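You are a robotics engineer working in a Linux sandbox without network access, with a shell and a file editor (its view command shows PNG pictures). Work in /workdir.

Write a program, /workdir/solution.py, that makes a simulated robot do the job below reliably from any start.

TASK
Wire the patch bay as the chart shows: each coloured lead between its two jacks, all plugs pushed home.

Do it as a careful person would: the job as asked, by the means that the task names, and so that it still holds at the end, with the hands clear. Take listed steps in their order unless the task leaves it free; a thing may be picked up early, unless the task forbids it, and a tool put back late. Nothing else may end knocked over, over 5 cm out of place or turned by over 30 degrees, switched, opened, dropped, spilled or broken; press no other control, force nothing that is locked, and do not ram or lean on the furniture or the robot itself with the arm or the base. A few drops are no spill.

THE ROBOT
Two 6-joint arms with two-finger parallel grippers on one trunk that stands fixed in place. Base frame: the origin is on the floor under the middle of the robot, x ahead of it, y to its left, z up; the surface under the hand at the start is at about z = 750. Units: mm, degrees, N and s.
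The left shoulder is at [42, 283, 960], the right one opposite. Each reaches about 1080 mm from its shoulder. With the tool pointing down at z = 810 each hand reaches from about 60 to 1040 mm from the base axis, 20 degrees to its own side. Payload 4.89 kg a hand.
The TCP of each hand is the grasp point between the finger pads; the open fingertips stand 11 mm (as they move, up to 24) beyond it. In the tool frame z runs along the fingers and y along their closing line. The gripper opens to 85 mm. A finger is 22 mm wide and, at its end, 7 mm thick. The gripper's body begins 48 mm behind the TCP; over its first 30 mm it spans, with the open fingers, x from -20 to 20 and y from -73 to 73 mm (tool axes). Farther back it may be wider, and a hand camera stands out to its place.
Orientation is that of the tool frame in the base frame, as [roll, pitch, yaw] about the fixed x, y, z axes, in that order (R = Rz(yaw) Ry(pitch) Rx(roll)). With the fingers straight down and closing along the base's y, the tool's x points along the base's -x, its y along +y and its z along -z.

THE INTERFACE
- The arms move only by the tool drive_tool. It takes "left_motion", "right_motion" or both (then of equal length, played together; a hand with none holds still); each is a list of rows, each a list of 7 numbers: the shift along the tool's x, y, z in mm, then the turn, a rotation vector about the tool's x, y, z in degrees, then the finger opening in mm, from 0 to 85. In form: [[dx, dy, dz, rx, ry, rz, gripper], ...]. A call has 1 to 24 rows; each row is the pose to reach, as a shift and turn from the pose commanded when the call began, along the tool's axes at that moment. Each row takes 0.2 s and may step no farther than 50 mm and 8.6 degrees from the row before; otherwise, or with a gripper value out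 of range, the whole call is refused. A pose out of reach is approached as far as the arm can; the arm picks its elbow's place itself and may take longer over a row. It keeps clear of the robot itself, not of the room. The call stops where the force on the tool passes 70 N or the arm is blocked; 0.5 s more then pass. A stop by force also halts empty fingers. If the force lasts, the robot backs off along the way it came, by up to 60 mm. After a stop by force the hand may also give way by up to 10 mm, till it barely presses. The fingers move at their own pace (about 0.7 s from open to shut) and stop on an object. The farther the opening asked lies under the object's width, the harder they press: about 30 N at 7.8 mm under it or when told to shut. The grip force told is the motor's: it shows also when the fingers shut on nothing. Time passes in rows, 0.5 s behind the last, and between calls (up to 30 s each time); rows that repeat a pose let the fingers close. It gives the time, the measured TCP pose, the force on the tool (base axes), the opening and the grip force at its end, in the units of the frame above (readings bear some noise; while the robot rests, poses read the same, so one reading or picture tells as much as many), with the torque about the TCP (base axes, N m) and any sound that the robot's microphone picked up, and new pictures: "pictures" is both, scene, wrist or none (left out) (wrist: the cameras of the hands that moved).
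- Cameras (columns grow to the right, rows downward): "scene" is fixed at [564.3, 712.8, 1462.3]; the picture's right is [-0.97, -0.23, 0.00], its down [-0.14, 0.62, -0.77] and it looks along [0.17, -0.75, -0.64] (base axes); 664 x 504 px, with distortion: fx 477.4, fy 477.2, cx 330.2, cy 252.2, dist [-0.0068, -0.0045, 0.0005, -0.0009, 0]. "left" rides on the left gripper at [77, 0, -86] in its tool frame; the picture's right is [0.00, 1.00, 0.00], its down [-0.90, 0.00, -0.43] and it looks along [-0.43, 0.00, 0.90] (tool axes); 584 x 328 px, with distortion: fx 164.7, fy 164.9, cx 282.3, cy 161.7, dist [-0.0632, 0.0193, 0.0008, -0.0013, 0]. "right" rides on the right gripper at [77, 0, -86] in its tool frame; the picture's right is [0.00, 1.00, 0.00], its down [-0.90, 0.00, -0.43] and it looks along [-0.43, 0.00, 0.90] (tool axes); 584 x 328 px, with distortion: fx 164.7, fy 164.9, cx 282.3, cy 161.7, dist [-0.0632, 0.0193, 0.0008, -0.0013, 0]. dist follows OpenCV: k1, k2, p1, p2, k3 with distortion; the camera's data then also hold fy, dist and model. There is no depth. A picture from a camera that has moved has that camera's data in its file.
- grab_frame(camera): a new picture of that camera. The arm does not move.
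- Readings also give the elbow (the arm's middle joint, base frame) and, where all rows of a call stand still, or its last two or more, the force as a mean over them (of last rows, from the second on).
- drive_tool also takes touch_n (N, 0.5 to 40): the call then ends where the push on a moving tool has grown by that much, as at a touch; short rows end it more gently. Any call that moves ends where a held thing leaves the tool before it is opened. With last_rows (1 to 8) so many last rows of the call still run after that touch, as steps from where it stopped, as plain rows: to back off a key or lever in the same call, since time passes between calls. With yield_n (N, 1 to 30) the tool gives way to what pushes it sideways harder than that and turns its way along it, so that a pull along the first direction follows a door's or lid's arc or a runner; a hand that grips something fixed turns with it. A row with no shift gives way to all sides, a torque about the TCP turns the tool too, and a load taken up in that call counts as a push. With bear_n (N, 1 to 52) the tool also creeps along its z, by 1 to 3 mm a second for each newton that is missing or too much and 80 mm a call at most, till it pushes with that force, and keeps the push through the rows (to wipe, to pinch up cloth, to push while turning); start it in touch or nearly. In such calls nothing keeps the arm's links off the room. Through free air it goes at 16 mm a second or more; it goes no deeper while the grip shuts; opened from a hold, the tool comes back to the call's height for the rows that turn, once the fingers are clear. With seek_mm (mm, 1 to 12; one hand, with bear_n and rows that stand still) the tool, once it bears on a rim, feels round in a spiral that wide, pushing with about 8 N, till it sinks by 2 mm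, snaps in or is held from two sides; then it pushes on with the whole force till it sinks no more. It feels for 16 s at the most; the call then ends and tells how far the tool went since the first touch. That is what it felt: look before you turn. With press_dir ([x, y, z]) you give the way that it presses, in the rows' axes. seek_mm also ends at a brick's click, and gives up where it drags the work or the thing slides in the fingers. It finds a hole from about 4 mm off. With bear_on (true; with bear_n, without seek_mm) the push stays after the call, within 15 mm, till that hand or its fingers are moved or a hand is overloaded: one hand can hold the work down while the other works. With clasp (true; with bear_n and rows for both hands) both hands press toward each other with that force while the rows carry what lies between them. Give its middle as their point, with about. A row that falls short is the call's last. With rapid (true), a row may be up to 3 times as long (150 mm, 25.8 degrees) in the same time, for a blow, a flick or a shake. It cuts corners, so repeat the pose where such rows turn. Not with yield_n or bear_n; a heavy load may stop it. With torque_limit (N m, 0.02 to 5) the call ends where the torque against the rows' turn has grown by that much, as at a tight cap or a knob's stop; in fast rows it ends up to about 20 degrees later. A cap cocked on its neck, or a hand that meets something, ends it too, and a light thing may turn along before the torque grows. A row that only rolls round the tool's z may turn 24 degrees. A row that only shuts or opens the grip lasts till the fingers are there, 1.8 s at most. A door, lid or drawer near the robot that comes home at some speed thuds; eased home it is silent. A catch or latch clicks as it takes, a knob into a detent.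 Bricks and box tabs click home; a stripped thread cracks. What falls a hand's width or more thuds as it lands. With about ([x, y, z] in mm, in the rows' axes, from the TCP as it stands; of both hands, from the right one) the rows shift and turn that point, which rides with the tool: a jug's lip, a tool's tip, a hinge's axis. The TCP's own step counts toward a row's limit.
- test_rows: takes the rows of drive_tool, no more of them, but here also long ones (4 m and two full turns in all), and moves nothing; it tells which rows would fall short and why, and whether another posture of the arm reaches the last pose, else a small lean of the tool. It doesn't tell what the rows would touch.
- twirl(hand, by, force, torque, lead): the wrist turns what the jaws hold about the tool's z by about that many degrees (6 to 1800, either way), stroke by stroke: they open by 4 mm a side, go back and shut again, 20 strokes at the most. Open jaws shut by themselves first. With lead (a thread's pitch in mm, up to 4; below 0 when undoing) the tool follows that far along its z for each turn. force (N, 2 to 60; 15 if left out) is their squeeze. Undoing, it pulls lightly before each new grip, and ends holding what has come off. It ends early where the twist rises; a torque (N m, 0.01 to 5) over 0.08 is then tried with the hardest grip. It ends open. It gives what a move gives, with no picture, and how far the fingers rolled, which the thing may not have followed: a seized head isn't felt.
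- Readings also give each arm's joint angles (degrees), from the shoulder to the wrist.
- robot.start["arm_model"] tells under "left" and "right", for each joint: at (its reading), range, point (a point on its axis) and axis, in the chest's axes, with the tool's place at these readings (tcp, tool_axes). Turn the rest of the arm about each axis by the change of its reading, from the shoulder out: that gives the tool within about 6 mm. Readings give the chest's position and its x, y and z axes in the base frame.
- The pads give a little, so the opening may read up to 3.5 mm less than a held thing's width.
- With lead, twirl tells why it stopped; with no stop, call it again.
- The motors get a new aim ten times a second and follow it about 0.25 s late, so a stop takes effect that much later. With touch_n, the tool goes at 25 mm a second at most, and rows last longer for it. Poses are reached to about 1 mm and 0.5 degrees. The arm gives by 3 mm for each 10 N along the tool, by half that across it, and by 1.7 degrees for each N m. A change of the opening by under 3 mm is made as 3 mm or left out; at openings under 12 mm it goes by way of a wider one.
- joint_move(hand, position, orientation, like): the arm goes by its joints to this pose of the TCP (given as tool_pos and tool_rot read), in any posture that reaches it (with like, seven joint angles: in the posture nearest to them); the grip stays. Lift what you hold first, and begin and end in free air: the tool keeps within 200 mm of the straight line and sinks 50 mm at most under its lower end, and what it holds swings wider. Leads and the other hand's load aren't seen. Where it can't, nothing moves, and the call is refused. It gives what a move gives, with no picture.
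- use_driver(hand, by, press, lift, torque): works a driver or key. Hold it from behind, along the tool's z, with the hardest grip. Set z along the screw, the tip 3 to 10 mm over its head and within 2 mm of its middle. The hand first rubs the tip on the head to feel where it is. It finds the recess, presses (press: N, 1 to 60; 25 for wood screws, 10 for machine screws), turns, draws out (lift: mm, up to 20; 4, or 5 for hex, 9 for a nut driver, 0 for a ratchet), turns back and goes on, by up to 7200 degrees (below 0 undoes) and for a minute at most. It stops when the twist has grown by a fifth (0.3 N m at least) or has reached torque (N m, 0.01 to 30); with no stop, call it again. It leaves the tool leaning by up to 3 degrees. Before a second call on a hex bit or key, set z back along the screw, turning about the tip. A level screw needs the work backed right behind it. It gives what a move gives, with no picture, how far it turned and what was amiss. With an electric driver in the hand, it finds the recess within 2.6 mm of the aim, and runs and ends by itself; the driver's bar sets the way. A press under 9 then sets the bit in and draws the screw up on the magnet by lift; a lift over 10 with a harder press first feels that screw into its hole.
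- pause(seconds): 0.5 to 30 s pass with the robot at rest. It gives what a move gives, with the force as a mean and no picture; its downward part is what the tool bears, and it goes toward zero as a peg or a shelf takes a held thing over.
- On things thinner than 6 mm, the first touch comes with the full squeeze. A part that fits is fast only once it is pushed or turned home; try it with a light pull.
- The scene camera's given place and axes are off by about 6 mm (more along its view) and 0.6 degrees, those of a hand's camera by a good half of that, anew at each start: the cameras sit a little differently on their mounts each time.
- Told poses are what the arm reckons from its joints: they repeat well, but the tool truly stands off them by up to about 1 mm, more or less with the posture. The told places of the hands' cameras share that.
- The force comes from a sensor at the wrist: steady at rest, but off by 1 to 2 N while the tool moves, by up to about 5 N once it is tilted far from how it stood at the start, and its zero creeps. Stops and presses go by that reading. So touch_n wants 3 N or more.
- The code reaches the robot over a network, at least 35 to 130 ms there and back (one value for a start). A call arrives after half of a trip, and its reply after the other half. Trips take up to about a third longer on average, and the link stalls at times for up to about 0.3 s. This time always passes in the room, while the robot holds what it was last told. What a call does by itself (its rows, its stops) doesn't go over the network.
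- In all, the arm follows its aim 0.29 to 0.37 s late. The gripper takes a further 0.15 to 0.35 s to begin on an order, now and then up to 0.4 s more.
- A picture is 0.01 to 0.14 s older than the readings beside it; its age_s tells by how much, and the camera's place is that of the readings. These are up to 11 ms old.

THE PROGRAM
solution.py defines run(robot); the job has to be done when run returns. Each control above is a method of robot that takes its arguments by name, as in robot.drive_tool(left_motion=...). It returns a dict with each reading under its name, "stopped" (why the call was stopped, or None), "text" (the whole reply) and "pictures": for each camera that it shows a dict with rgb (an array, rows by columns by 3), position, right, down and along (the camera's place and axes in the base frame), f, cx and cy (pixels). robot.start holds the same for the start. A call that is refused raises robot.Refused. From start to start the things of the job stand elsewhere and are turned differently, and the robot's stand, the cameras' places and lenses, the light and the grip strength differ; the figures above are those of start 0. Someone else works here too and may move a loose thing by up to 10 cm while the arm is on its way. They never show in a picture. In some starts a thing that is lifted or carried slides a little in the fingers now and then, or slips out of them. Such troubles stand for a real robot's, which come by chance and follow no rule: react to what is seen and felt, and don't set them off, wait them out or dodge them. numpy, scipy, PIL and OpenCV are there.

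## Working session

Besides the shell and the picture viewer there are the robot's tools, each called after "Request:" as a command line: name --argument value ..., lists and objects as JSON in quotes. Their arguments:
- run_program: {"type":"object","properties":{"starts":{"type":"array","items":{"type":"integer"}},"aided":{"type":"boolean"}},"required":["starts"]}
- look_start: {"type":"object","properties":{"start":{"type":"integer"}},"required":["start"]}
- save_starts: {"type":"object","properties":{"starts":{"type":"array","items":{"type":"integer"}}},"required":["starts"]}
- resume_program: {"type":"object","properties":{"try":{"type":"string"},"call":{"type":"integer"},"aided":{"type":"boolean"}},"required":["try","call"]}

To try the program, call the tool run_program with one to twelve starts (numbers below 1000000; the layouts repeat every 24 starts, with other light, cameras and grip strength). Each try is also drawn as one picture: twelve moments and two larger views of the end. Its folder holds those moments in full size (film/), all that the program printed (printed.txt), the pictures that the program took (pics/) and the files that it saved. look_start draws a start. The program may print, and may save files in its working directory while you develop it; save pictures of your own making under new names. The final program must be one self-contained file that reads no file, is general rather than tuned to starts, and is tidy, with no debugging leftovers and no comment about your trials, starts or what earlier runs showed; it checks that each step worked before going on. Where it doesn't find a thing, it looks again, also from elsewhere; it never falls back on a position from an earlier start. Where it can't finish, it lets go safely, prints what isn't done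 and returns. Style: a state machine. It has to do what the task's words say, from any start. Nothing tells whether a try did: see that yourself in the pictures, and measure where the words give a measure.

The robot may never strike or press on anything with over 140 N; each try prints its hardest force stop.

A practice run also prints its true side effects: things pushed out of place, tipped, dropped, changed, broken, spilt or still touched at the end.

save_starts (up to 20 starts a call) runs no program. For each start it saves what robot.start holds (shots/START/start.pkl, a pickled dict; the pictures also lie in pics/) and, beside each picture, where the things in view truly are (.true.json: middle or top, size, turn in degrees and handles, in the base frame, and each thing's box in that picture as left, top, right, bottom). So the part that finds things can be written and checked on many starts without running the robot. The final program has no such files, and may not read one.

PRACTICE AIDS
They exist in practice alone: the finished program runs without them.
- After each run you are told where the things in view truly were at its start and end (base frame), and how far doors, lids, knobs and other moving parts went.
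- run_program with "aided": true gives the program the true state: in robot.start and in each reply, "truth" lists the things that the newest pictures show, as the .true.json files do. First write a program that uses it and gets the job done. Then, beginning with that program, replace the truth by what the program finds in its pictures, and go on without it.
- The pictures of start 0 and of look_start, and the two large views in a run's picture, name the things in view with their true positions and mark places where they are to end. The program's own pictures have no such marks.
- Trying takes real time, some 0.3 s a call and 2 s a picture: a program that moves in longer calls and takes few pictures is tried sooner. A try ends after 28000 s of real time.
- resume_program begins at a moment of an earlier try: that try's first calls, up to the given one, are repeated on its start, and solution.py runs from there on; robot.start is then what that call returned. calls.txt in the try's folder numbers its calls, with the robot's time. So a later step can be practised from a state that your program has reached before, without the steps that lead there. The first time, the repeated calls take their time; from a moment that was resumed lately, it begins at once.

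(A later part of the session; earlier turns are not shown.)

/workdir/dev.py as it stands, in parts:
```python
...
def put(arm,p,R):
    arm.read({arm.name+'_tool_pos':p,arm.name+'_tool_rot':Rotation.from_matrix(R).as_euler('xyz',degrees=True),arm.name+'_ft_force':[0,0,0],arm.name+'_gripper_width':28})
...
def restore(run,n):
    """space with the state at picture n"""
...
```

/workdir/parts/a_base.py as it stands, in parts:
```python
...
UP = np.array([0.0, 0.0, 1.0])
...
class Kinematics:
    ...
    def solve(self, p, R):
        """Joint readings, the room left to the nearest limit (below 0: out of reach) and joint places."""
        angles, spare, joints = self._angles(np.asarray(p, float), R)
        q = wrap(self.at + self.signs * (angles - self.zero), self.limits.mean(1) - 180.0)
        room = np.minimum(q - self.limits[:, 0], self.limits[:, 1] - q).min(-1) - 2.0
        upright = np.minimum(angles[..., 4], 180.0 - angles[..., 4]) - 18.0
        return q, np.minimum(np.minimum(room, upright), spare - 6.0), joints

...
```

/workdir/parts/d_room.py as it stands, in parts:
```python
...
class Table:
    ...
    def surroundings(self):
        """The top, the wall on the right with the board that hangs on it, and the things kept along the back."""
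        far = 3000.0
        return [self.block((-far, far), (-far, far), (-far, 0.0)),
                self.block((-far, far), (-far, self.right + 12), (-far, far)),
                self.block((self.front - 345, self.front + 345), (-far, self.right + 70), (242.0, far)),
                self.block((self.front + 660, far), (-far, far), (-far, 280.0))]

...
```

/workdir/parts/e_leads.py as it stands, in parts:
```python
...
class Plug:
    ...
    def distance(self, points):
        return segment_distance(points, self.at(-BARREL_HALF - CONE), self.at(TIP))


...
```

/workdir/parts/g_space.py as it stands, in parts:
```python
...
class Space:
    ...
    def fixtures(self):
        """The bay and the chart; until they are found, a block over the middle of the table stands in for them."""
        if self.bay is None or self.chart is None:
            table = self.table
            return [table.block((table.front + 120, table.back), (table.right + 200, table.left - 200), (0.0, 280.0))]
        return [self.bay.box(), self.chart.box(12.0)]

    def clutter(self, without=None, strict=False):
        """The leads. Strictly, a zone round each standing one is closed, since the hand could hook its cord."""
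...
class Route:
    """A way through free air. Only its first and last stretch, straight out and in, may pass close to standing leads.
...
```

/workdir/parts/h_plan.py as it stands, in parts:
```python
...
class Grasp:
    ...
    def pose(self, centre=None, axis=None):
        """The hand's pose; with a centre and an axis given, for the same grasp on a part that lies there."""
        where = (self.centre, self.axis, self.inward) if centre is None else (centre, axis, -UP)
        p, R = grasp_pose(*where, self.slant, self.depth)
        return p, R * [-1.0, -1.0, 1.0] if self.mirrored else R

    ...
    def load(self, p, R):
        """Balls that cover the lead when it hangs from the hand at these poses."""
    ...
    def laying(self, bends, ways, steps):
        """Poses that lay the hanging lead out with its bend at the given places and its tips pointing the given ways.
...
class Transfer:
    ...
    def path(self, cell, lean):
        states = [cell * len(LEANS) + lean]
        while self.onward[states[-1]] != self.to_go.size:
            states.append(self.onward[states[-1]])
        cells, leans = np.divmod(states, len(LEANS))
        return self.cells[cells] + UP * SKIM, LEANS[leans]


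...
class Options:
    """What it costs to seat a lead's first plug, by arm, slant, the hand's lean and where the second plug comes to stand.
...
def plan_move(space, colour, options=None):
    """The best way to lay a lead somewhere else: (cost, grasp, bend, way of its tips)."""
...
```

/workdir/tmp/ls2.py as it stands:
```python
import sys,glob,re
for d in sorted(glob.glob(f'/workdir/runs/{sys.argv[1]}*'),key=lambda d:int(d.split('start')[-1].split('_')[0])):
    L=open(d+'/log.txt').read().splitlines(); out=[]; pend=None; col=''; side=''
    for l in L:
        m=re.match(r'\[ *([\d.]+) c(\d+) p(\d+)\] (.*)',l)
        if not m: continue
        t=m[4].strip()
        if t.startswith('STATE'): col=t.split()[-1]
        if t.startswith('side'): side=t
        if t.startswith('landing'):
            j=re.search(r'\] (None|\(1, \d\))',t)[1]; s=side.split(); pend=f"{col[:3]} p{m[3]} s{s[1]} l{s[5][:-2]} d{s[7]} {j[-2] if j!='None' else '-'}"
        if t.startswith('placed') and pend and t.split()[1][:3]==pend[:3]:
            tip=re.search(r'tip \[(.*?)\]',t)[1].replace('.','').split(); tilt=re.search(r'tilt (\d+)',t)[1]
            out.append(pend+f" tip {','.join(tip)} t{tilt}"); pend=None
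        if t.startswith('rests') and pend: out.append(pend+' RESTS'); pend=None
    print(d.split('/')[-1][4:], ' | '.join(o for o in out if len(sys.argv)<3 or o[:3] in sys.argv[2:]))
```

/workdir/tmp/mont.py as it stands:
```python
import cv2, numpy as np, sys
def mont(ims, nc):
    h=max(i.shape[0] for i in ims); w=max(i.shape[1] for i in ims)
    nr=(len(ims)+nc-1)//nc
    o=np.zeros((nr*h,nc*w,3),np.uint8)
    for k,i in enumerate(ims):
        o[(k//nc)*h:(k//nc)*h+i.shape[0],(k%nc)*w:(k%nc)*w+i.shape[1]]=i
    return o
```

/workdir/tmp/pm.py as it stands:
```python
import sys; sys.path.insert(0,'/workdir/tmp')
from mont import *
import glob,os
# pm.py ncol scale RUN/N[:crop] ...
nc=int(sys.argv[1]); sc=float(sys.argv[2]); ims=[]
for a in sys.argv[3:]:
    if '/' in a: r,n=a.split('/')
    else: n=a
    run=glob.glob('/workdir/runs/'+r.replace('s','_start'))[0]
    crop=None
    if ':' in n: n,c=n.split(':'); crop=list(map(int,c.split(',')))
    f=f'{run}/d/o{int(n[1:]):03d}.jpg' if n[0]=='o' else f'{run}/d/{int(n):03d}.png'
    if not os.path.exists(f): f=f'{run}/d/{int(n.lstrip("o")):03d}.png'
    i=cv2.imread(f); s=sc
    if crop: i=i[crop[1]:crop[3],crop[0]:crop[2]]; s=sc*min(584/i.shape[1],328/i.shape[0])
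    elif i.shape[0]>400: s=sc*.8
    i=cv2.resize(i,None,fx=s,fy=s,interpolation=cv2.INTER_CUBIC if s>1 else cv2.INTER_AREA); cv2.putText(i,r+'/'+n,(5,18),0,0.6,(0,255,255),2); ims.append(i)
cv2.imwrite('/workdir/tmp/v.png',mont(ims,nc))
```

Request:
run_program --starts '[242,244,248,250,251,252,254,255,256,258,261,263]' --aided true

```text
start 242: the program ran to its end; ended at 2753 s after 1180 calls; force stops 0; side effects: none; picture: runs/035_start242/film.png
truly, at the start (base frame, mm): red lead middle [660.0, 152.0, 762.0]; red plug middle [641.0, 243.0, 757.0], turned 180.0 degrees; red plug middle [681.0, 244.0, 757.0], turned 180.0 degrees; blue lead middle [836.0, -457.0, 762.0]; blue plug middle [928.0, -450.0, 757.0], turned 82.0 degrees; blue plug middle [923.0, -490.0, 757.0], turned 82.0 degrees; yellow lead middle [834.0, -360.0, 755.0]; yellow plug middle [928.0, -365.0, 757.0], turned 73.0 degrees; yellow plug middle [919.0, -405.0, 757.0], turned 74.0 degrees; green lead middle [805.0, 350.0, 760.0]; green plug middle [713.0, 370.0, 757.0], turned -114.0 degrees; green plug middle [731.0, 411.0, 759.0], turned -126.0 degrees; white lead middle [943.0, 185.0, 762.0]; white plug middle [851.0, 203.0, 757.0], turned -112.0 degrees; white plug middle [865.0, 240.0, 757.0], turned -112.0 degrees; purple lead middle [724.0, -364.0, 762.0]
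truly, at the end (base frame, mm): red lead middle [846.0, 55.0, 899.0]; red plug middle [865.0, 83.0, 809.0], turned 68.0 degrees; red plug middle [810.0, 32.0, 809.0], turned 148.0 degrees; blue lead middle [835.0, 53.0, 899.0]; blue plug middle [873.0, 44.0, 809.0], turned 44.0 degrees; blue plug middle [803.0, 71.0, 809.0], turned 38.0 degrees; yellow lead middle [850.0, -17.0, 900.0]; yellow plug middle [880.0, 4.0, 809.0], turned 82.0 degrees; yellow plug middle [824.0, -47.0, 809.0], turned 84.0 degrees; green lead middle [873.0, -83.0, 898.0]; green plug middle [887.0, -35.0, 809.0], turned 77.0 degrees; green plug middle [839.0, -125.0, 809.0], turned 76.0 degrees; white lead middle [866.0, -86.0, 900.0]; white plug middle [895.0, -74.0, 809.0], turned 78.0 degrees; white plug middle [832.0, -86.0, 809.0], turned 92.0 degrees; purple lead middle [886.0, -183.0, 900.0]

start 244: the program ran to its end; ended at 2545 s after 1092 calls; force stops 0; side effects: none; picture: runs/035_start244/film.png
truly, at the start (base frame, mm): red lead middle [630.0, 243.0, 762.0]; red plug middle [663.0, 330.0, 757.0], turned 148.0 degrees; red plug middle [697.0, 309.0, 757.0], turned 148.0 degrees; blue lead middle [695.0, -524.0, 762.0]; blue plug middle [788.0, -519.0, 757.0], turned 81.0 degrees; blue plug middle [783.0, -558.0, 757.0], turned 81.0 degrees; yellow lead middle [859.0, -411.0, 762.0]; yellow plug middle [952.0, -414.0, 757.0], turned 77.0 degrees; yellow plug middle [943.0, -453.0, 757.0], turned 77.0 degrees; green lead middle [882.0, 301.0, 761.0]; green plug middle [790.0, 285.0, 757.0], turned -91.0 degrees; green plug middle [790.0, 325.0, 757.0], turned -91.0 degrees; white lead middle [831.0, 229.0, 761.0]; white plug middle [750.0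, 183.0, 757.0], turned -71.0 degrees; white plug middle [736.0, 221.0, 757.0], turned -71.0 degrees; purple lead middle [617.0, -357.0, 762.0]
truly, at the end (base frame, mm): red lead middle [818.0, 65.0, 899.0]; red plug middle [794.0, 38.0, 809.0], turned -1.0 degrees; red plug middle [851.0, 88.0, 809.0], turned -100.0 degrees; blue lead middle [826.0, 61.0, 898.0]; blue plug middle [858.0, 49.0, 809.0], turned 90.0 degrees; blue plug middle [788.0, 77.0, 809.0], turned 86.0 degrees; yellow lead middle [840.0, -21.0, 900.0]; yellow plug middle [864.0, 9.0, 809.0], turned 73.0 degrees; yellow plug middle [808.0, -41.0, 809.0], turned 70.0 degrees; green lead middle [856.0, -78.0, 898.0]; green plug middle [871.0, -31.0, 809.0], turned 91.0 degrees; green plug middle [821.0, -120.0, 809.0], turned 94.0 degrees; white lead middle [849.0, -81.0, 900.0]; white plug middle [877.0, -70.0, 809.0], turned 75.0 degrees; white plug middle [814.0, -80.0, 809.0], turned 92.0 degrees; purple lead middle [868.0, -180.0, 900.0]

start 248: the program ran to its end; ended at 553 s after 224 calls; force stops 0; side effects: none; picture: runs/035_start248/film.png
truly, at the start (base frame, mm): red lead middle [596.0, 72.0, 762.0]; red plug middle [609.0, 164.0, 757.0], turned 161.0 degrees; red plug middle [647.0, 152.0, 757.0], turned 161.0 degrees; blue lead middle [868.0, -486.0, 762.0]; blue plug middle [952.0, -524.0, 757.0], turned 55.0 degrees; blue plug middle [930.0, -557.0, 757.0], turned 55.0 degrees; yellow lead middle [879.0, -455.0, 761.0]; yellow plug middle [961.0, -411.0, 757.0], turned 107.0 degrees; yellow plug middle [973.0, -449.0, 757.0], turned 108.0 degrees; green lead middle [882.0, 303.0, 762.0]; green plug middle [790.0, 285.0, 757.0], turned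 -91.0 degrees; green plug middle [790.0, 325.0, 757.0], turned -91.0 degrees; white lead middle [944.0, 237.0, 762.0]; white plug middle [881.0, 168.0, 757.0], turned -54.0 degrees; white plug middle [857.0, 201.0, 757.0], turned -54.0 degrees; purple lead middle [700.0, -352.0, 762.0]
truly, at the end (base frame, mm): red lead middle [877.0, 11.0, 900.0]; red plug middle [911.0, 28.0, 809.0], turned 31.0 degrees; red plug middle [838.0, 8.0, 809.0], turned 37.0 degrees; blue lead middle [868.0, -485.0, 761.0]; blue plug middle [954.0, -520.0, 757.0], turned 57.0 degrees; blue plug middle [929.0, -558.0, 757.0], turned 54.0 degrees; yellow lead middle [879.0, -455.0, 760.0]; yellow plug middle [961.0, -412.0, 757.0], turned 107.0 degrees; yellow plug middle [975.0, -449.0, 757.0], turned 106.0 degrees; green lead middle [882.0, 303.0, 762.0]; green plug middle [790.0, 285.0, 757.0], turned -91.0 degrees; green plug middle [790.0, 325.0, 757.0], turned -91.0 degrees; white lead middle [944.0, 237.0, 762.0]; white plug middle [881.0, 168.0, 757.0], turned -54.0 degrees; white plug middle [857.0, 201.0, 757.0], turned -54.0 degrees; purple lead middle [700.0, -352.0, 762.0]

start 250: the program ran to its end; ended at 2620 s after 1125 calls; force stops 0; side effects: none; picture: runs/035_start250/film.png
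truly, at the start (base frame, mm): red lead middle [634.0, 230.0, 762.0]; red plug middle [671.0, 315.0, 757.0], turned 145.0 degrees; red plug middle [704.0, 293.0, 757.0], turned 145.0 degrees; blue lead middle [703.0, -617.0, 762.0]; blue plug middle [784.0, -572.0, 757.0], turned 107.0 degrees; blue plug middle [796.0, -610.0, 757.0], turned 107.0 degrees; yellow lead middle [797.0, -501.0, 762.0]; yellow plug middle [889.0, -489.0, 757.0], turned 86.0 degrees; yellow plug middle [887.0, -529.0, 757.0], turned 86.0 degrees; green lead middle [882.0, 253.0, 762.0]; green plug middle [790.0, 235.0, 757.0], turned -91.0 degrees; green plug middle [790.0, 275.0, 757.0], turned -91.0 degrees; white lead middle [988.0, 152.0, 762.0]; white plug middle [898.0, 130.0, 757.0], turned -88.0 degrees; white plug middle [896.0, 170.0, 757.0], turned -88.0 degrees; purple lead middle [785.0, -355.0, 762.0]
truly, at the end (base frame, mm): red lead middle [836.0, 6.0, 899.0]; red plug middle [806.0, -19.0, 809.0], turned -20.0 degrees; red plug middle [864.0, 28.0, 809.0], turned -97.0 degrees; blue lead middle [831.0, 2.0, 897.0]; blue plug middle [870.0, -11.0, 809.0], turned 68.0 degrees; blue plug middle [801.0, 20.0, 809.0], turned 78.0 degrees; yellow lead middle [849.0, -76.0, 900.0]; yellow plug middle [875.0, -51.0, 809.0], turned 88.0 degrees; yellow plug middle [817.0, -99.0, 809.0], turned 78.0 degrees; green lead middle [863.0, -138.0, 898.0]; green plug middle [880.0, -91.0, 809.0], turned 90.0 degrees; green plug middle [828.0, -178.0, 809.0], turned 95.0 degrees; white lead middle [855.0, -141.0, 900.0]; white plug middle [886.0, -130.0, 809.0], turned 76.0 degrees; white plug middle [822.0, -138.0, 809.0], turned 85.0 degrees; purple lead middle [872.0, -240.0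, 900.0]

start 251: the program ran to its end; ended at 3032 s after 1244 calls; force stops 0; side effects: none; picture: runs/035_start251/film.png
truly, at the start (base frame, mm): red lead middle [699.0, 181.0, 762.0]; red plug middle [698.0, 274.0, 757.0], turned 168.0 degrees; red plug middle [737.0, 266.0, 757.0], turned 169.0 degrees; blue lead middle [673.0, -566.0, 762.0]; blue plug middle [755.0, -521.0, 757.0], turned 106.0 degrees; blue plug middle [767.0, -559.0, 757.0], turned 107.0 degrees; yellow lead middle [872.0, -494.0, 762.0]; yellow plug middle [963.0, -473.0, 757.0], turned 91.0 degrees; yellow plug middle [964.0, -513.0, 757.0], turned 91.0 degrees; green lead middle [932.0, 302.0, 762.0]; green plug middle [840.0, 285.0, 757.0], turned -91.0 degrees; green plug middle [840.0, 325.0, 757.0], turned -91.0 degrees; white lead middle [982.0, 212.0, 762.0]; white plug middle [889.0, 198.0, 757.0], turned -93.0 degrees; white plug middle [891.0, 238.0, 757.0], turned -93.0 degrees; purple lead middle [799.0, -348.0, 762.0]
truly, at the end (base frame, mm): red lead middle [834.0, 29.0, 900.0]; red plug middle [861.0, 54.0, 809.0], turned 79.0 degrees; red plug middle [813.0, -4.0, 809.0], turned 177.0 degrees; blue lead middle [843.0, 14.0, 896.0]; blue plug middle [874.0, 16.0, 809.0], turned 76.0 degrees; blue plug middle [801.0, 33.0, 809.0], turned 68.0 degrees; yellow lead middle [867.0, -54.0, 900.0]; yellow plug middle [886.0, -22.0, 809.0], turned 68.0 degrees; yellow plug middle [838.0, -80.0, 809.0], turned 77.0 degrees; green lead middle [890.0, -110.0, 898.0]; green plug middle [899.0, -60.0, 809.0], turned 75.0 degrees; green plug middle [864.0, -156.0, 809.0], turned 93.0 degrees; white lead middle [880.0, -104.0, 901.0]; white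 plug middle [912.0, -98.0, 809.0], turned 79.0 degrees; white plug middle [851.0, -118.0, 809.0], turned 40.0 degrees; purple lead middle [919.0, -207.0, 900.0]

start 252: the program ran to its end; ended at 2596 s after 1165 calls; force stops 0; side effects: none; picture: runs/035_start252/film.png
truly, at the start (base frame, mm): red lead middle [622.0, 89.0, 762.0]; red plug middle [645.0, 179.0, 757.0], turned 154.0 degrees; red plug middle [681.0, 162.0, 757.0], turned 154.0 degrees; blue lead middle [847.0, -494.0, 762.0]; blue plug middle [940.0, -487.0, 757.0], turned 83.0 degrees; blue plug middle [936.0, -526.0, 757.0], turned 83.0 degrees; yellow lead middle [655.0, -484.0, 762.0]; yellow plug middle [748.0, -483.0, 757.0], turned 79.0 degrees; yellow plug middle [741.0, -522.0, 757.0], turned 79.0 degrees; green lead middle [790.0, 276.0, 762.0]; green plug middle [699.0, 261.0, 757.0], turned -92.0 degrees; green plug middle [699.0, 301.0, 757.0], turned -92.0 degrees; white lead middle [964.0, 157.0, 762.0]; white plug middle [874.0, 136.0, 757.0], turned -88.0 degrees; white plug middle [872.0, 176.0, 757.0], turned -88.0 degrees; purple lead middle [698.0, -344.0, 762.0]
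truly, at the end (base frame, mm): red lead middle [889.0, 15.0, 900.0]; red plug middle [923.0, 27.0, 809.0], turned 47.0 degrees; red plug middle [853.0, -1.0, 809.0], turned 131.0 degrees; blue lead middle [889.0, 1.0, 896.0]; blue plug middle [916.0, -12.0, 809.0], turned 59.0 degrees; blue plug middle [860.0, 38.0, 809.0], turned 54.0 degrees; yellow lead middle [877.0, -71.0, 900.0]; yellow plug middle [909.0, -52.0, 809.0], turned 70.0 degrees; yellow plug middle [839.0, -79.0, 809.0], turned 71.0 degrees; green lead middle [871.0, -131.0, 898.0]; green plug middle [902.0, -91.0, 809.0], turned 62.0 degrees; green plug middle [825.0, -158.0, 809.0], turned 61.0 degrees; white lead middle [864.0, -131.0, 900.0]; white plug middle [895.0, -130.0, 809.0], turned 65.0 degrees; white plug middle [832.0, -119.0, 809.0], turned 71.0 degrees; purple lead middle [849.0, -230.0, 900.0]

start 254: the program ran to its end; ended at 2406 s after 1090 calls; force stops 0; side effects: none; picture: runs/035_start254/film.png
truly, at the start (base frame, mm): red lead middle [644.0, 108.0, 762.0]; red plug middle [643.0, 201.0, 757.0], turned 169.0 degrees; red plug middle [682.0, 194.0, 757.0], turned 169.0 degrees; blue lead middle [875.0, -563.0, 762.0]; blue plug middle [967.0, -580.0, 757.0], turned 67.0 degrees; blue plug middle [952.0, -617.0, 757.0], turned 68.0 degrees; yellow lead middle [700.0, -507.0, 762.0]; yellow plug middle [791.0, -490.0, 757.0], turned 89.0 degrees; yellow plug middle [792.0, -530.0, 757.0], turned 89.0 degrees; green lead middle [882.0, 253.0, 762.0]; green plug middle [790.0, 235.0, 757.0], turned -91.0 degrees; green plug middle [790.0, 275.0, 757.0], turned -91.0 degrees; white lead middle [872.0, 140.0, 762.0]; white plug middle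 [779.0, 131.0, 757.0], turned -95.0 degrees; white plug middle [782.0, 170.0, 757.0], turned -95.0 degrees; purple lead middle [628.0, -338.0, 762.0]
truly, at the end (base frame, mm): red lead middle [834.0, 0.0, 900.0]; red plug middle [865.0, 23.0, 809.0], turned 63.0 degrees; red plug middle [805.0, -21.0, 809.0], turned 116.0 degrees; blue lead middle [839.0, -9.0, 897.0]; blue plug middle [868.0, -17.0, 809.0], turned 58.0 degrees; blue plug middle [802.0, 18.0, 809.0], turned 69.0 degrees; yellow lead middle [844.0, -81.0, 900.0]; yellow plug middle [871.0, -57.0, 809.0], turned 83.0 degrees; yellow plug middle [810.0, -101.0, 809.0], turned 80.0 degrees; green lead middle [855.0, -143.0, 898.0]; green plug middle [874.0, -97.0, 809.0], turned 81.0 degrees; green plug middle [817.0, -181.0, 809.0], turned 96.0 degrees; white lead middle [847.0, -146.0, 900.0]; white plug middle [877.0, -136.0, 809.0], turned 74.0 degrees; white plug middle [813.0, -141.0, 809.0], turned 80.0 degrees; purple lead middle [859.0, -245.0, 900.0]

start 255: the program ran to its end; ended at 2770 s after 1263 calls; force stops 0; side effects: none; picture: runs/035_start255/film.png
truly, at the start (base frame, mm): red lead middle [691.0, 167.0, 754.0]; red plug middle [683.0, 260.0, 757.0], turned 172.0 degrees; red plug middle [723.0, 256.0, 757.0], turned 174.0 degrees; blue lead middle [696.0, -539.0, 761.0]; blue plug middle [786.0, -517.0, 757.0], turned 97.0 degrees; blue plug middle [789.0, -557.0, 757.0], turned 93.0 degrees; yellow lead middle [796.0, -515.0, 757.0]; yellow plug middle [876.0, -465.0, 757.0], turned 109.0 degrees; yellow plug middle [890.0, -502.0, 757.0], turned 110.0 degrees; green lead middle [882.0, 302.0, 762.0]; green plug middle [790.0, 285.0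, 757.0], turned -91.0 degrees; green plug middle [790.0, 325.0, 757.0], turned -91.0 degrees; white lead middle [827.0, 105.0, 758.0]; white plug middle [739.0, 139.0, 757.0], turned -130.0 degrees; white plug middle [761.0, 173.0, 757.0], turned -123.0 degrees; purple lead middle [622.0, -376.0, 762.0]
truly, at the end (base frame, mm): red lead middle [837.0, 16.0, 900.0]; red plug middle [870.0, 29.0, 809.0], turned 89.0 degrees; red plug middle [803.0, -5.0, 809.0], turned 106.0 degrees; blue lead middle [839.0, 7.0, 898.0]; blue plug middle [866.0, -11.0, 809.0], turned 86.0 degrees; blue plug middle [806.0, 35.0, 809.0], turned 73.0 degrees; yellow lead middle [825.0, -62.0, 900.0]; yellow plug middle [863.0, -51.0, 809.0], turned 93.0 degrees; yellow plug middle [795.0, -85.0, 809.0], turned 65.0 degrees; green lead middle [831.0, -132.0, 898.0]; green plug middle [859.0, -91.0, 809.0], turned 67.0 degrees; green plug middle [789.0, -164.0, 809.0], turned 81.0 degrees; white lead middle [823.0, -128.0, 901.0]; white plug middle [856.0, -130.0, 809.0], turned 92.0 degrees; white plug middle [792.0, -125.0, 809.0], turned 74.0 degrees; purple lead middle [819.0, -236.0, 900.0]

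start 256: the program ran to its end; ended at 2354 s after 1059 calls; force stops 0; side effects: none; picture: runs/035_start256/film.png
truly, at the start (base frame, mm): red lead middle [636.0, 165.0, 762.0]; red plug middle [642.0, 257.0, 757.0], turned 165.0 degrees; red plug middle [680.0, 248.0, 757.0], turned 166.0 degrees; blue lead middle [677.0, -497.0, 762.0]; blue plug middle [766.0, -523.0, 757.0], turned 62.0 degrees; blue plug middle [748.0, -558.0, 757.0], turned 62.0 degrees; yellow lead middle [798.0, -448.0, 762.0]; yellow plug middle [890.0, -455.0, 757.0], turned 74.0 degrees; yellow plug middle [880.0, -494.0, 757.0], turned 74.0 degrees; green lead middle [882.0, 302.0, 762.0]; green plug middle [790.0, 285.0, 757.0], turned -91.0 degrees; green plug middle [790.0, 325.0, 757.0], turned -91.0 degrees; white lead middle [934.0, 221.0, 762.0]; white plug middle [844.0, 201.0, 757.0], turned -89.0 degrees; white plug middle [842.0, 241.0, 757.0], turned -89.0 degrees; purple lead middle [820.0, -282.0, 762.0]
truly, at the end (base frame, mm): red lead middle [868.0, 85.0, 900.0]; red plug middle [901.0, 94.0, 809.0], turned 56.0 degrees; red plug middle [830.0, 68.0, 809.0], turned 163.0 degrees; blue lead middle [866.0, 66.0, 895.0]; blue plug middle [893.0, 55.0, 809.0], turned 46.0 degrees; blue plug middle [838.0, 106.0, 809.0], turned 63.0 degrees; yellow lead middle [853.0, -5.0, 900.0]; yellow plug middle [885.0, 15.0, 809.0], turned 47.0 degrees; yellow plug middle [815.0, -11.0, 809.0], turned 58.0 degrees; green lead middle [846.0, -63.0, 898.0]; green plug middle [877.0, -24.0, 809.0], turned 68.0 degrees; green plug middle [799.0, -89.0, 809.0], turned 78.0 degrees; white lead middle [838.0, -64.0, 900.0]; white plug middle [869.0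, -63.0, 809.0], turned 61.0 degrees; white plug middle [807.0, -50.0, 809.0], turned 77.0 degrees; purple lead middle [823.0, -162.0, 900.0]

start 258: the program ran to its end; ended at 2514 s after 1134 calls; force stops 0; side effects: none; picture: runs/035_start258/film.png
truly, at the start (base frame, mm): red lead middle [664.0, 45.0, 762.0]; red plug middle [671.0, 138.0, 757.0], turned 164.0 degrees; red plug middle [709.0, 128.0, 757.0], turned 164.0 degrees; blue lead middle [874.0, -473.0, 762.0]; blue plug middle [966.0, -460.0, 757.0], turned 86.0 degrees; blue plug middle [964.0, -500.0, 757.0], turned 87.0 degrees; yellow lead middle [765.0, -538.0, 762.0]; yellow plug middle [852.0, -507.0, 757.0], turned 98.0 degrees; yellow plug middle [859.0, -547.0, 757.0], turned 98.0 degrees; green lead middle [882.0, 252.0, 762.0]; green plug middle [790.0, 235.0, 757.0], turned -91.0 degrees; green plug middle [790.0, 275.0, 757.0], turned -91.0 degrees; white lead middle [915.0, 100.0, 762.0]; white plug middle [824.0, 116.0, 757.0], turned -111.0 degrees; white plug middle [837.0, 153.0, 757.0], turned -110.0 degrees; purple lead middle [708.0, -450.0, 762.0]
truly, at the end (base frame, mm): red lead middle [821.0, -36.0, 899.0]; red plug middle [840.0, -5.0, 809.0], turned 69.0 degrees; red plug middle [787.0, -58.0, 809.0], turned 115.0 degrees; blue lead middle [814.0, -37.0, 898.0]; blue plug middle [849.0, -44.0, 809.0], turned 94.0 degrees; blue plug middle [778.0, -19.0, 809.0], turned 76.0 degrees; yellow lead middle [835.0, -111.0, 900.0]; yellow plug middle [858.0, -83.0, 809.0], turned 93.0 degrees; yellow plug middle [804.0, -136.0, 809.0], turned 92.0 degrees; green lead middle [853.0, -170.0, 898.0]; green plug middle [867.0, -122.0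, 809.0], turned 87.0 degrees; green plug middle [822.0, -214.0, 809.0], turned 87.0 degrees; white lead middle [847.0, -173.0, 900.0]; white plug middle [876.0, -161.0, 809.0], turned 87.0 degrees; white plug middle [813.0, -175.0, 809.0], turned 94.0 degrees; purple lead middle [873.0, -272.0, 900.0]

start 261: the program ran to its end; ended at 2689 s after 1170 calls; force stops 0; side effects: none; picture: runs/035_start261/film.png
truly, at the start (base frame, mm): red lead middle [674.0, 272.0, 762.0]; red plug middle [630.0, 354.0, 757.0], turned -163.0 degrees; red plug middle [668.0, 366.0, 757.0], turned -163.0 degrees; blue lead middle [852.0, -458.0, 762.0]; blue plug middle [942.0, -433.0, 757.0], turned 94.0 degrees; blue plug middle [945.0, -473.0, 757.0], turned 94.0 degrees; yellow lead middle [726.0, -403.0, 762.0]; yellow plug middle [817.0, -386.0, 757.0], turned 90.0 degrees; yellow plug middle [817.0, -426.0, 757.0], turned 90.0 degrees; green lead middle [882.0, 352.0, 762.0]; green plug middle [790.0, 335.0, 757.0], turned -91.0 degrees; green plug middle [790.0, 375.0, 757.0], turned -91.0 degrees; white lead middle [896.0, 212.0, 762.0]; white plug middle [809.0, 178.0, 757.0], turned -80.0 degrees; white plug middle [802.0, 217.0, 757.0], turned -80.0 degrees; purple lead middle [687.0, -356.0, 762.0]
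truly, at the end (base frame, mm): red lead middle [815.0, 83.0, 899.0]; red plug middle [843.0, 101.0, 809.0], turned 75.0 degrees; red plug middle [783.0, 55.0, 809.0], turned -162.0 degrees; blue lead middle [819.0, 65.0, 895.0]; blue plug middle [847.0, 61.0, 809.0], turned 72.0 degrees; blue plug middle [780.0, 95.0, 809.0], turned 76.0 degrees; yellow lead middle [827.0, -7.0, 900.0]; yellow plug middle [851.0, 21.0, 809.0], turned 74.0 degrees; yellow plug middle [791.0, -25.0, 809.0], turned 76.0 degrees; green lead middle [826.0, -61.0, 899.0]; green plug middle [854.0, -19.0, 809.0], turned 91.0 degrees; green plug middle [798.0, -104.0, 809.0], turned 88.0 degrees; white lead middle [833.0, -71.0, 899.0]; white plug middle [858.0, -59.0, 809.0], turned 71.0 degrees; white plug middle [794.0, -65.0, 809.0], turned 74.0 degrees; purple lead middle [843.0, -172.0, 898.0]

start 263: the program ran to its end; ended at 2538 s after 1123 calls; force stops 0; side effects: none; picture: runs/035_start263/film.png
truly, at the start (base frame, mm): red lead middle [714.0, 207.0, 762.0]; red plug middle [668.0, 288.0, 757.0], turned -161.0 degrees; red plug middle [705.0, 301.0, 757.0], turned -161.0 degrees; blue lead middle [662.0, -425.0, 762.0]; blue plug middle [748.0, -458.0, 757.0], turned 58.0 degrees; blue plug middle [728.0, -492.0, 757.0], turned 58.0 degrees; yellow lead middle [775.0, -403.0, 762.0]; yellow plug middle [867.0, -417.0, 757.0], turned 70.0 degrees; yellow plug middle [853.0, -455.0, 757.0], turned 70.0 degrees; green lead middle [884.0, 347.0, 762.0]; green plug middle [790.0, 335.0, 757.0], turned -97.0 degrees; green plug middle [799.0, 398.0, 757.0], turned -103.0 degrees; white lead middle [923.0, 280.0, 762.0]; white plug middle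 [833.0, 257.0, 757.0], turned -87.0 degrees; white plug middle [830.0, 297.0, 757.0], turned -87.0 degrees; purple lead middle [753.0, -271.0, 762.0]
truly, at the end (base frame, mm): red lead middle [864.0, 132.0, 900.0]; red plug middle [894.0, 152.0, 809.0], turned 64.0 degrees; red plug middle [834.0, 106.0, 809.0], turned 155.0 degrees; blue lead middle [869.0, 116.0, 896.0]; blue plug middle [898.0, 112.0, 809.0], turned 58.0 degrees; blue plug middle [830.0, 146.0, 809.0], turned 66.0 degrees; yellow lead middle [876.0, 44.0, 900.0]; yellow plug middle [901.0, 72.0, 809.0], turned 71.0 degrees; yellow plug middle [841.0, 26.0, 809.0], turned 83.0 degrees; green lead middle [879.0, -12.0, 899.0]; green plug middle [905.0, 32.0, 809.0], turned 74.0 degrees; green plug middle [849.0, -53.0, 809.0], turned 91.0 degrees; white lead middle [885.0, -20.0, 899.0]; white plug middle [909.0, -7.0, 809.0], turned 69.0 degrees; white plug middle [845.0, -13.0, 809.0], turned 78.0 degrees; purple lead middle [892.0, -115.0, 900.0]
```

```bash
cd /workdir; tmp/sb 035; python3 tmp/ls2.py 035; for d in runs/035*; do echo $d $(cat $d/printed.txt | head -3); done
```

```text
035_start242 snaps 14 2752.5 s END real 2852
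    bring_first yellow: tug stopped in row 23 (r [-0.8  0.4 -0.7] [-0.6  p72
035_start244 snaps 14 2545.1 s END real 2710
035_start248 snaps 2 551.2 s END real 626
    move_lead blue: no free way was found p36
    recover blue: no free way was found p36
    recover blue: there is no place to lay lead p36,36
    move_lead blue: no free way was found p41
    recover blue: no free way was found p41
    recover blue: there is no place to lay lead p41,41
    clear_neighbour yellow: lead cannot be taken hold of p55
    recover yellow: ABORT p55
035_start250 snaps 14 2620.2 s END real 2900
    choose_lead purple: tug stopped in row 6 (ri [-0.4  0.  -2. ] [ 0.   p152
    choose_lead purple: a cord holds hand back p152
035_start251 snaps 14 3031.9 s END real 3353
    choose_lead orange: tug stopped in row 6 (ri [-0.  -0.5 -1.8] [ 0.9  p187
    choose_lead orange: tug stopped in row 6 (ri [ 0.2 -0.6 -0.5] [-0.2  p187
    choose_lead orange: tug stopped in row 6 (ri [ 0.1 -0.3 -0.9] [ 0.4  p187
    choose_lead orange: tug stopped in row 6 (ri [-0.1 -1.   1. ] [ 0.5  p187
035_start252 snaps 14 2596.3 s END real 2858
    bring_first orange: lead hangs wrong way round p161
035_start254 snaps 14 2406.4 s END real 2590
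035_start255 snaps 14 2769.8 s END real 2929
    bring_second blue: loose plug cannot be brought to its jack p57
    seat_plug red: STOPPED stopped in row 2 (left hand): held thing p83,83
    seat_plug red: stopped in row 2 (left hand): held thing left to p83
035_start256 snaps 14 2354.4 s END real 2568
035_start258 snaps 14 2513.9 s END real 2681
    choose_lead orange: tug stopped in row 6 (ri [-1.2 -0.9 -1.7] [-1.1  p164
    choose_lead orange: tug stopped in row 6 (ri [-1.5  0.1 -1.1] [-0.6  p164
    choose_lead orange: tug stopped in row 6 (ri [-0.4 -0.2 -0.7] [0.  0 p164
    choose_lead orange: tug stopped in row 6 (ri [-0.8 -0.2 -0.8] [-0.8  p164
035_start261 snaps 14 2688.7 s END real 3209
035_start263 snaps 14 2537.9 s END real 2706
runs/035_start242
runs/035_start244
runs/035_start248
runs/035_start250
runs/035_start251
runs/035_start252
runs/035_start254
runs/035_start255
runs/035_start256
runs/035_start258
runs/035_start261
runs/035_start263Traceback (most recent call last):
  File "/workdir/tmp/ls2.py", line 11, in <module>
    j=re.search(r'\] (None|\(1, \d\))',t)[1]; s=side.split(); pend=f"{col[:3]} p{m[3]} s{s[1]} l{s[5][:-2]} d{s[7]} {j[-2] if j!='None' else '-'}"
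      ~~~~~~~~~~~~~~~~~~~~~~~~~~~~~~~~~~~^^^
TypeError: 'NoneType' object is not subscriptable
```

```bash
cd /workdir && grep -h "dropped in\|landing \[" runs/035*/log.txt | awk '{$1=$1};1' | grep -c "dropped"; for d in runs/035*; do echo $d $(grep -E "landing \[.* [12]$" $d/log.txt | wc -l) $(grep judged $d/log.txt | tail -1 | sed 's/([01], [0-9])://g' | cut -c30-); done; grep -n "STATE\|SETBACK" runs/035_start248/log.txt | tail -70 | cut -c1-130
```

```text
76
runs/035_start242 3 { 0.73, 0.86, 0.73, 0.87, 0.67, 0.61, 0.74, 0.47, 0.6, 0.87, 0.54, 0.87, 0.54, 0.85}
runs/035_start244 1 { 0.77, 0.79, 0.78, 0.86, 0.67, 0.51, 0.71, 0.45, 0.63, 0.81, 0.58, 0.72, 0.5, 0.77}
runs/035_start248 0
runs/035_start250 2 { 0.71, 0.8, 0.87, 0.85, 0.75, 0.64, 0.8, 0.5, 0.56, 0.88, 0.8, 0.76, 0.63, 0.84}
runs/035_start251 3 { 0.87, 0.81, 0.86, 0.88, 0.91, 0.81, 0.83, 0.5, 0.58, 0.87, 0.81, 0.74, 0.78, 0.81}
runs/035_start252 0 { 0.83, 0.89, 0.75, 0.84, 0.63, 0.67, 0.75, 0.5, 0.68, 0.89, 0.39, 0.8, 0.82, 0.79}
runs/035_start254 0 { 0.91, 0.86, 0.78, 0.84, 0.72, 0.59, 0.78, 0.5, 0.58, 0.8, 0.53, 0.78, 0.54, 0.81}
runs/035_start255 0 { 0.77, 0.86, 0.78, 0.87, 0.86, 0.75, 0.82, 0.41, 0.57, 0.85, 0.83, 0.77, 0.81, 0.84}
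runs/035_start256 0 { 0.55, 0.79, 0.57, 0.85, 0.55, 0.44, 0.82, 0.4, 0.56, 0.84, 0.69, 0.7, 0.75, 0.74}
runs/035_start258 1 { 0.77, 0.85, 0.63, 0.84, 0.71, 0.69, 0.73, 0.5, 0.54, 0.79, 0.66, 0.78, 0.63, 0.77}
runs/035_start261 4 { 0.91, 0.87, 0.88, 0.92, 0.81, 0.84, 0.87, 0.54, 0.53, 0.82, 0.74, 0.82, 0.74, 0.86}
runs/035_start263 0 { 0.87, 0.86, 0.79, 0.89, 0.72, 0.73, 0.84, 0.54, 0.63, 0.91, 0.56, 0.78, 0.75, 0.85}
1:[   0.0 c0 p0] STATE survey None
9:[  10.6 c6 p2] STATE calibrate None
53:[  90.5 c37 p16] STATE choose_lead None
56:[  90.5 c38 p17] STATE find_lead red
63:[ 102.2 c44 p20] STATE plan_lead red
65:[ 102.2 c44 p20] STATE take_first red
69:[ 115.1 c51 p21] STATE bring_first red
75:[ 141.8 c58 p23] STATE hover red
77:[ 144.3 c59 p23] STATE land_second red
84:[ 152.1 c65 p26] STATE seat_plug red
113:[ 197.8 c100 p27] STATE choose_lead red
117:[ 217.1 c104 p28] STATE stow_second red
132:[ 234.5 c111 p31] STATE choose_lead red
136:[ 243.1 c114 p32] STATE find_lead blue
143:[ 256.1 c120 p35] STATE plan_lead blue
146:[ 256.1 c120 p35] STATE move_lead blue
151:[ 275.3 c126 p36] SETBACK no free way was found
152:[ 275.3 c126 p36] STATE recover blue
153:[ 275.3 c126 p36] SETBACK no free way was found
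154:[ 275.3 c126 p36] STATE recover blue
155:[ 275.3 c126 p36] SETBACK there is no place to lay the lead
156:[ 275.3 c126 p36] STATE recover blue
157:[ 275.3 c126 p36] SETBACK there is no place to lay the lead
158:[ 275.3 c126 p36] STATE recover blue
159:[ 312.5 c129 p36] STATE choose_lead blue
163:[ 335.4 c133 p37] STATE find_lead blue
170:[ 350.5 c140 p40] STATE plan_lead blue
173:[ 350.5 c140 p40] STATE move_lead blue
178:[ 371.8 c148 p41] SETBACK no free way was found
179:[ 371.8 c148 p41] STATE recover blue
180:[ 371.8 c148 p41] SETBACK no free way was found
181:[ 371.8 c148 p41] STATE recover blue
182:[ 371.8 c148 p41] SETBACK there is no place to lay the lead
183:[ 371.8 c148 p41] STATE recover blue
184:[ 371.8 c148 p41] SETBACK there is no place to lay the lead
185:[ 371.8 c148 p41] STATE recover blue
186:[ 409.0 c151 p41] STATE choose_lead blue
190:[ 428.4 c154 p42] STATE take_second red
204:[ 440.3 c160 p45] STATE bring_second red
211:[ 464.1 c171 p47] STATE seat_plug red
238:[ 507.9 c205 p48] STATE choose_lead red
242:[ 526.9 c209 p49] STATE find_lead yellow
249:[ 538.3 c215 p52] STATE plan_lead yellow
252:[ 538.3 c215 p52] STATE clear_neighbour yellow
259:[ 551.2 c221 p55] SETBACK the lead cannot be taken hold of
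260:[ 551.2 c221 p55] STATE recover yellow
```

```bash
cd /workdir && sed -n 136,186p runs/035_start248/log.txt | cut -c1-170; python3 tmp/pm.py 3 1.0 035s248/o32 o33 o34 o35 36 o37; cat > tmp/ends.py <<'EOF'
import sys,glob,cv2
sys.path.insert(0,'/workdir/tmp')
from mont import mont
ims=[]
for d in sorted(glob.glob(f'/workdir/runs/{sys.argv[1]}*')):
    print(d,sorted(glob.glob(d+'/film/*'))[-3:]); break
EOF
python3 tmp/ends.py 035
```

```text
[ 243.1 c114 p32] STATE find_lead blue
[ 243.1 c114 p32]    look_at right [1050.7, 4.0] [ 879. -422.  884.]
[ 243.1 c114 p32]     route  right [0, 1] [(1.7, 0.1)]
[ 247.3 c116 p33]    look_at right [5.5] [ 909. -502.  856.]
[ 247.3 c116 p33]     route  right [0, 1] [(1.5, 0.1)]
[ 252.6 c118 p34]    look_at right [9.5] [ 878. -468.  882.]
[ 252.6 c118 p34]     route  right [0, 1] [(0.7, 0.1)]
[ 256.1 c120 p35] STATE plan_lead blue
[ 256.1 c120 p35]   direct 11.5 least 0.7 2 plugs ('right', 35.0, 10.9, -90, (0.653094639339011, 225.0))
[ 256.1 c120 p35]   move 9.2
[ 256.1 c120 p35] STATE move_lead blue
[ 256.1 c120 p35]   grasp blue right plug 42 False 5.6 [ 946. -520.  757.] to [ 662. -203.  757.] 90
[ 256.1 c120 p35]     route  right [0, 8, 1] [(3.1, 0.1), (2.2, 1.8)]
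[ 268.6 c123 p36]    last look [-0.1  0.3  0. ] 0.3 1.0 1.0 | TRUE along 1.8 off [0.1 0.2 0. ] ang 1.0
[ 273.8 c125 p36]    width 13.5 38.5 [ 0.  -0.2  0.2] [3.4 0.  1.1]
[ 275.3 c126 p36] SETBACK no free way was found
[ 275.3 c126 p36] STATE recover blue
[ 275.3 c126 p36] SETBACK no free way was found
[ 275.3 c126 p36] STATE recover blue
[ 275.3 c126 p36] SETBACK there is no place to lay the lead
[ 275.3 c126 p36] STATE recover blue
[ 275.3 c126 p36] SETBACK there is no place to lay the lead
[ 275.3 c126 p36] STATE recover blue
[ 312.5 c129 p36] STATE choose_lead blue
[ 312.5 c129 p36]     route  right [0, 3, 1] [(0.7, 0.2), (1.9, 0.1)]
[ 335.4 c133 p37]    fixtures: chart [1066.  -68.  750.] -108.2 0.68
[ 335.4 c133 p37]    fixtures: bay [841. -97. 802.] -107.2 0.078 0.079
[ 335.4 c133 p37] STATE find_lead blue
[ 335.4 c133 p37]    look_at right [1140.6, 4.1] [ 880. -405.  868.]
[ 335.4 c133 p37]     route  right [0, 1] [(1.8, 0.1)]
[ 339.8 c135 p38]    look_at right [6.6] [ 906. -500.  856.]
[ 339.8 c135 p38]     route  right [0, 23, 1] [(1.3, 0.2), (0.7, 0.1)]
[ 347.0 c138 p39]    look_at right [10.1] [ 878. -467.  880.]
[ 347.0 c138 p39]     route  right [0, 1] [(0.7, 0.1)]
[ 350.5 c140 p40] STATE plan_lead blue
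[ 350.5 c140 p40]   direct 11.4 least 0.7 2 plugs ('right', 35.0, 10.7, -90, (0.6530859361709536, 225.0))
[ 350.5 c140 p40]   move 9.5
[ 350.5 c140 p40] STATE move_lead blue
[ 350.5 c140 p40]   grasp blue right plug 42 False 5.9 [ 947. -517.  757.] to [ 662. -203.  757.] 90
[ 350.5 c140 p40]     route  right [0, 9, 1] [(3.1, 0.1), (2.8, 2.1)]
[ 362.9 c143 p41]    last look [0.1 0.1 0. ] 0.3 1.0 1.0 | TRUE along 1.7 off [0.4 0.6 0. ] ang 0.6
[ 370.2 c147 p41]    width 14.0 38.7 [ 0.3 -0.1 -0.3] [ 4.  -0.3  1.1]
[ 371.8 c148 p41] SETBACK no free way was found
[ 371.8 c148 p41] STATE recover blue
[ 371.8 c148 p41] SETBACK no free way was found
[ 371.8 c148 p41] STATE recover blue
[ 371.8 c148 p41] SETBACK there is no place to lay the lead
[ 371.8 c148 p41] STATE recover blue
[ 371.8 c148 p41] SETBACK there is no place to lay the lead
[ 371.8 c148 p41] STATE recover blue
[ 409.0 c151 p41] STATE choose_lead blue
/workdir/runs/035_start242 ['/workdir/runs/035_start242/film/09_2112s.png', '/workdir/runs/035_start242/film/10_2575s.png', '/workdir/runs/035_start242/film/11_2753s.png']
```

View /workdir/tmp/v.png

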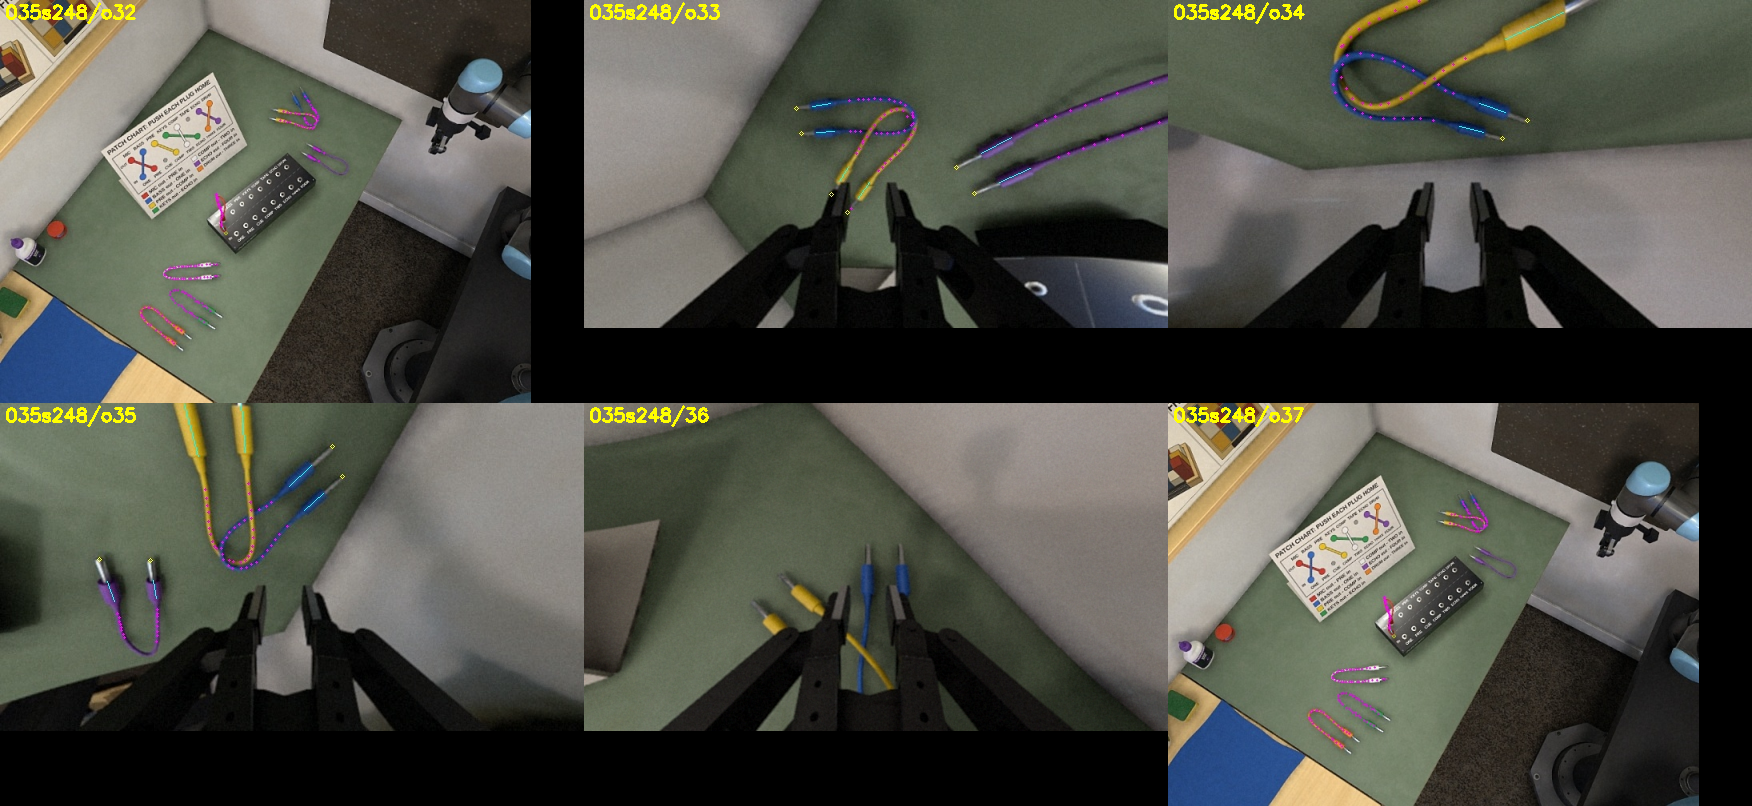

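```bash
cd /workdir && cat > tmp/k4.py <<'EOF'
from dev import *
import dev
r='035_start248'; sp=restore(r,36); arm=sp.arms[1]; sp.arms[0].parked=True; arm.parked=False
opt=Options(sp,'blue',(0,1),-112.,[])
cost,g,bend,way=plan_move(sp,'blue',opt); print(cost,g.slant,g.centre,g.side,bend,way)
p,R=g.pose(); put(arm,p+30*UP,R); arm.width=13.9; del sp.lying['blue']
len_,st=sp.clutter(),sp.clutter(strict=True)
for dz in (30,60,100,150,200,250):
    P=(p+dz*UP)[None]
    balls,rad=g.load(P,R[None]); 
    boxes=sp.table.surroundings()[1:]+sp.fixtures()
    print(dz,[sp.cost(arm,P,R,14.,c,16.,l).round(1) for c in (len_,st) for l in (None,g.load)],(np.min([b.distance(np.maximum(balls,[-1e9,-1e9,750])) for b in boxes],0)-rad).round(), arm.kinematics.solve(P,R)[1].round())
places,axes=g.laying(bend,way,20)
try: rt=Route(sp,arm,places[0],axes[0],g.load)
except Setback as e: print(e)
print(sp.cost(arm,places[0],axes[0],14.,st,16.,g.load),sp.cost(arm,places[0],axes[0],14.,st,16.))
print(p@sp.table.axes,sp.table.right,sp.table.front)
EOF
./py tmp/k4.py
```

```text
9.125940286760727 42 [ 946.25337185 -520.04129132  757.        ] -90.0 [ 662.29411396 -203.37091156  757.        ] [0. 1. 0.]
30 [array([1020.4]), array([1021.4]), array([1020.4]), array([1024.1])] [[ 98. 159. 137. 123. 123. 123.]] [10.]
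60 [array([1041.4]), array([1042.1]), array([1041.4]), array([1044.8])] [[ 98. 159. 137. 123. 123. 123.]] [10.]
100 [array([1167.7]), array([1169.2]), array([1167.7]), array([1171.9])] [[ 98. 159. 137. 123. 123. 123.]] [10.]
150 [array([1272.6]), array([1273.1]), array([1272.6]), array([1275.8])] [[ 98. 130. 137. 123. 123. 123.]] [10.]
200 [array([1272.6]), array([1273.4]), array([1272.6]), array([1276.1])] [[ 80. 107. 124. 123. 123. 123.]] [10.]
250 [array([1272.6]), array([1273.2]), array([1272.6]), array([1273.3])] [[ 73. 101.  93. 123. 123. 123.]] [10.]
no free way was found
0.11249999999999999 0.0
[ 936.49890258 -508.89112053  775.03298845] -655.0562226544758 567.665221748026
```

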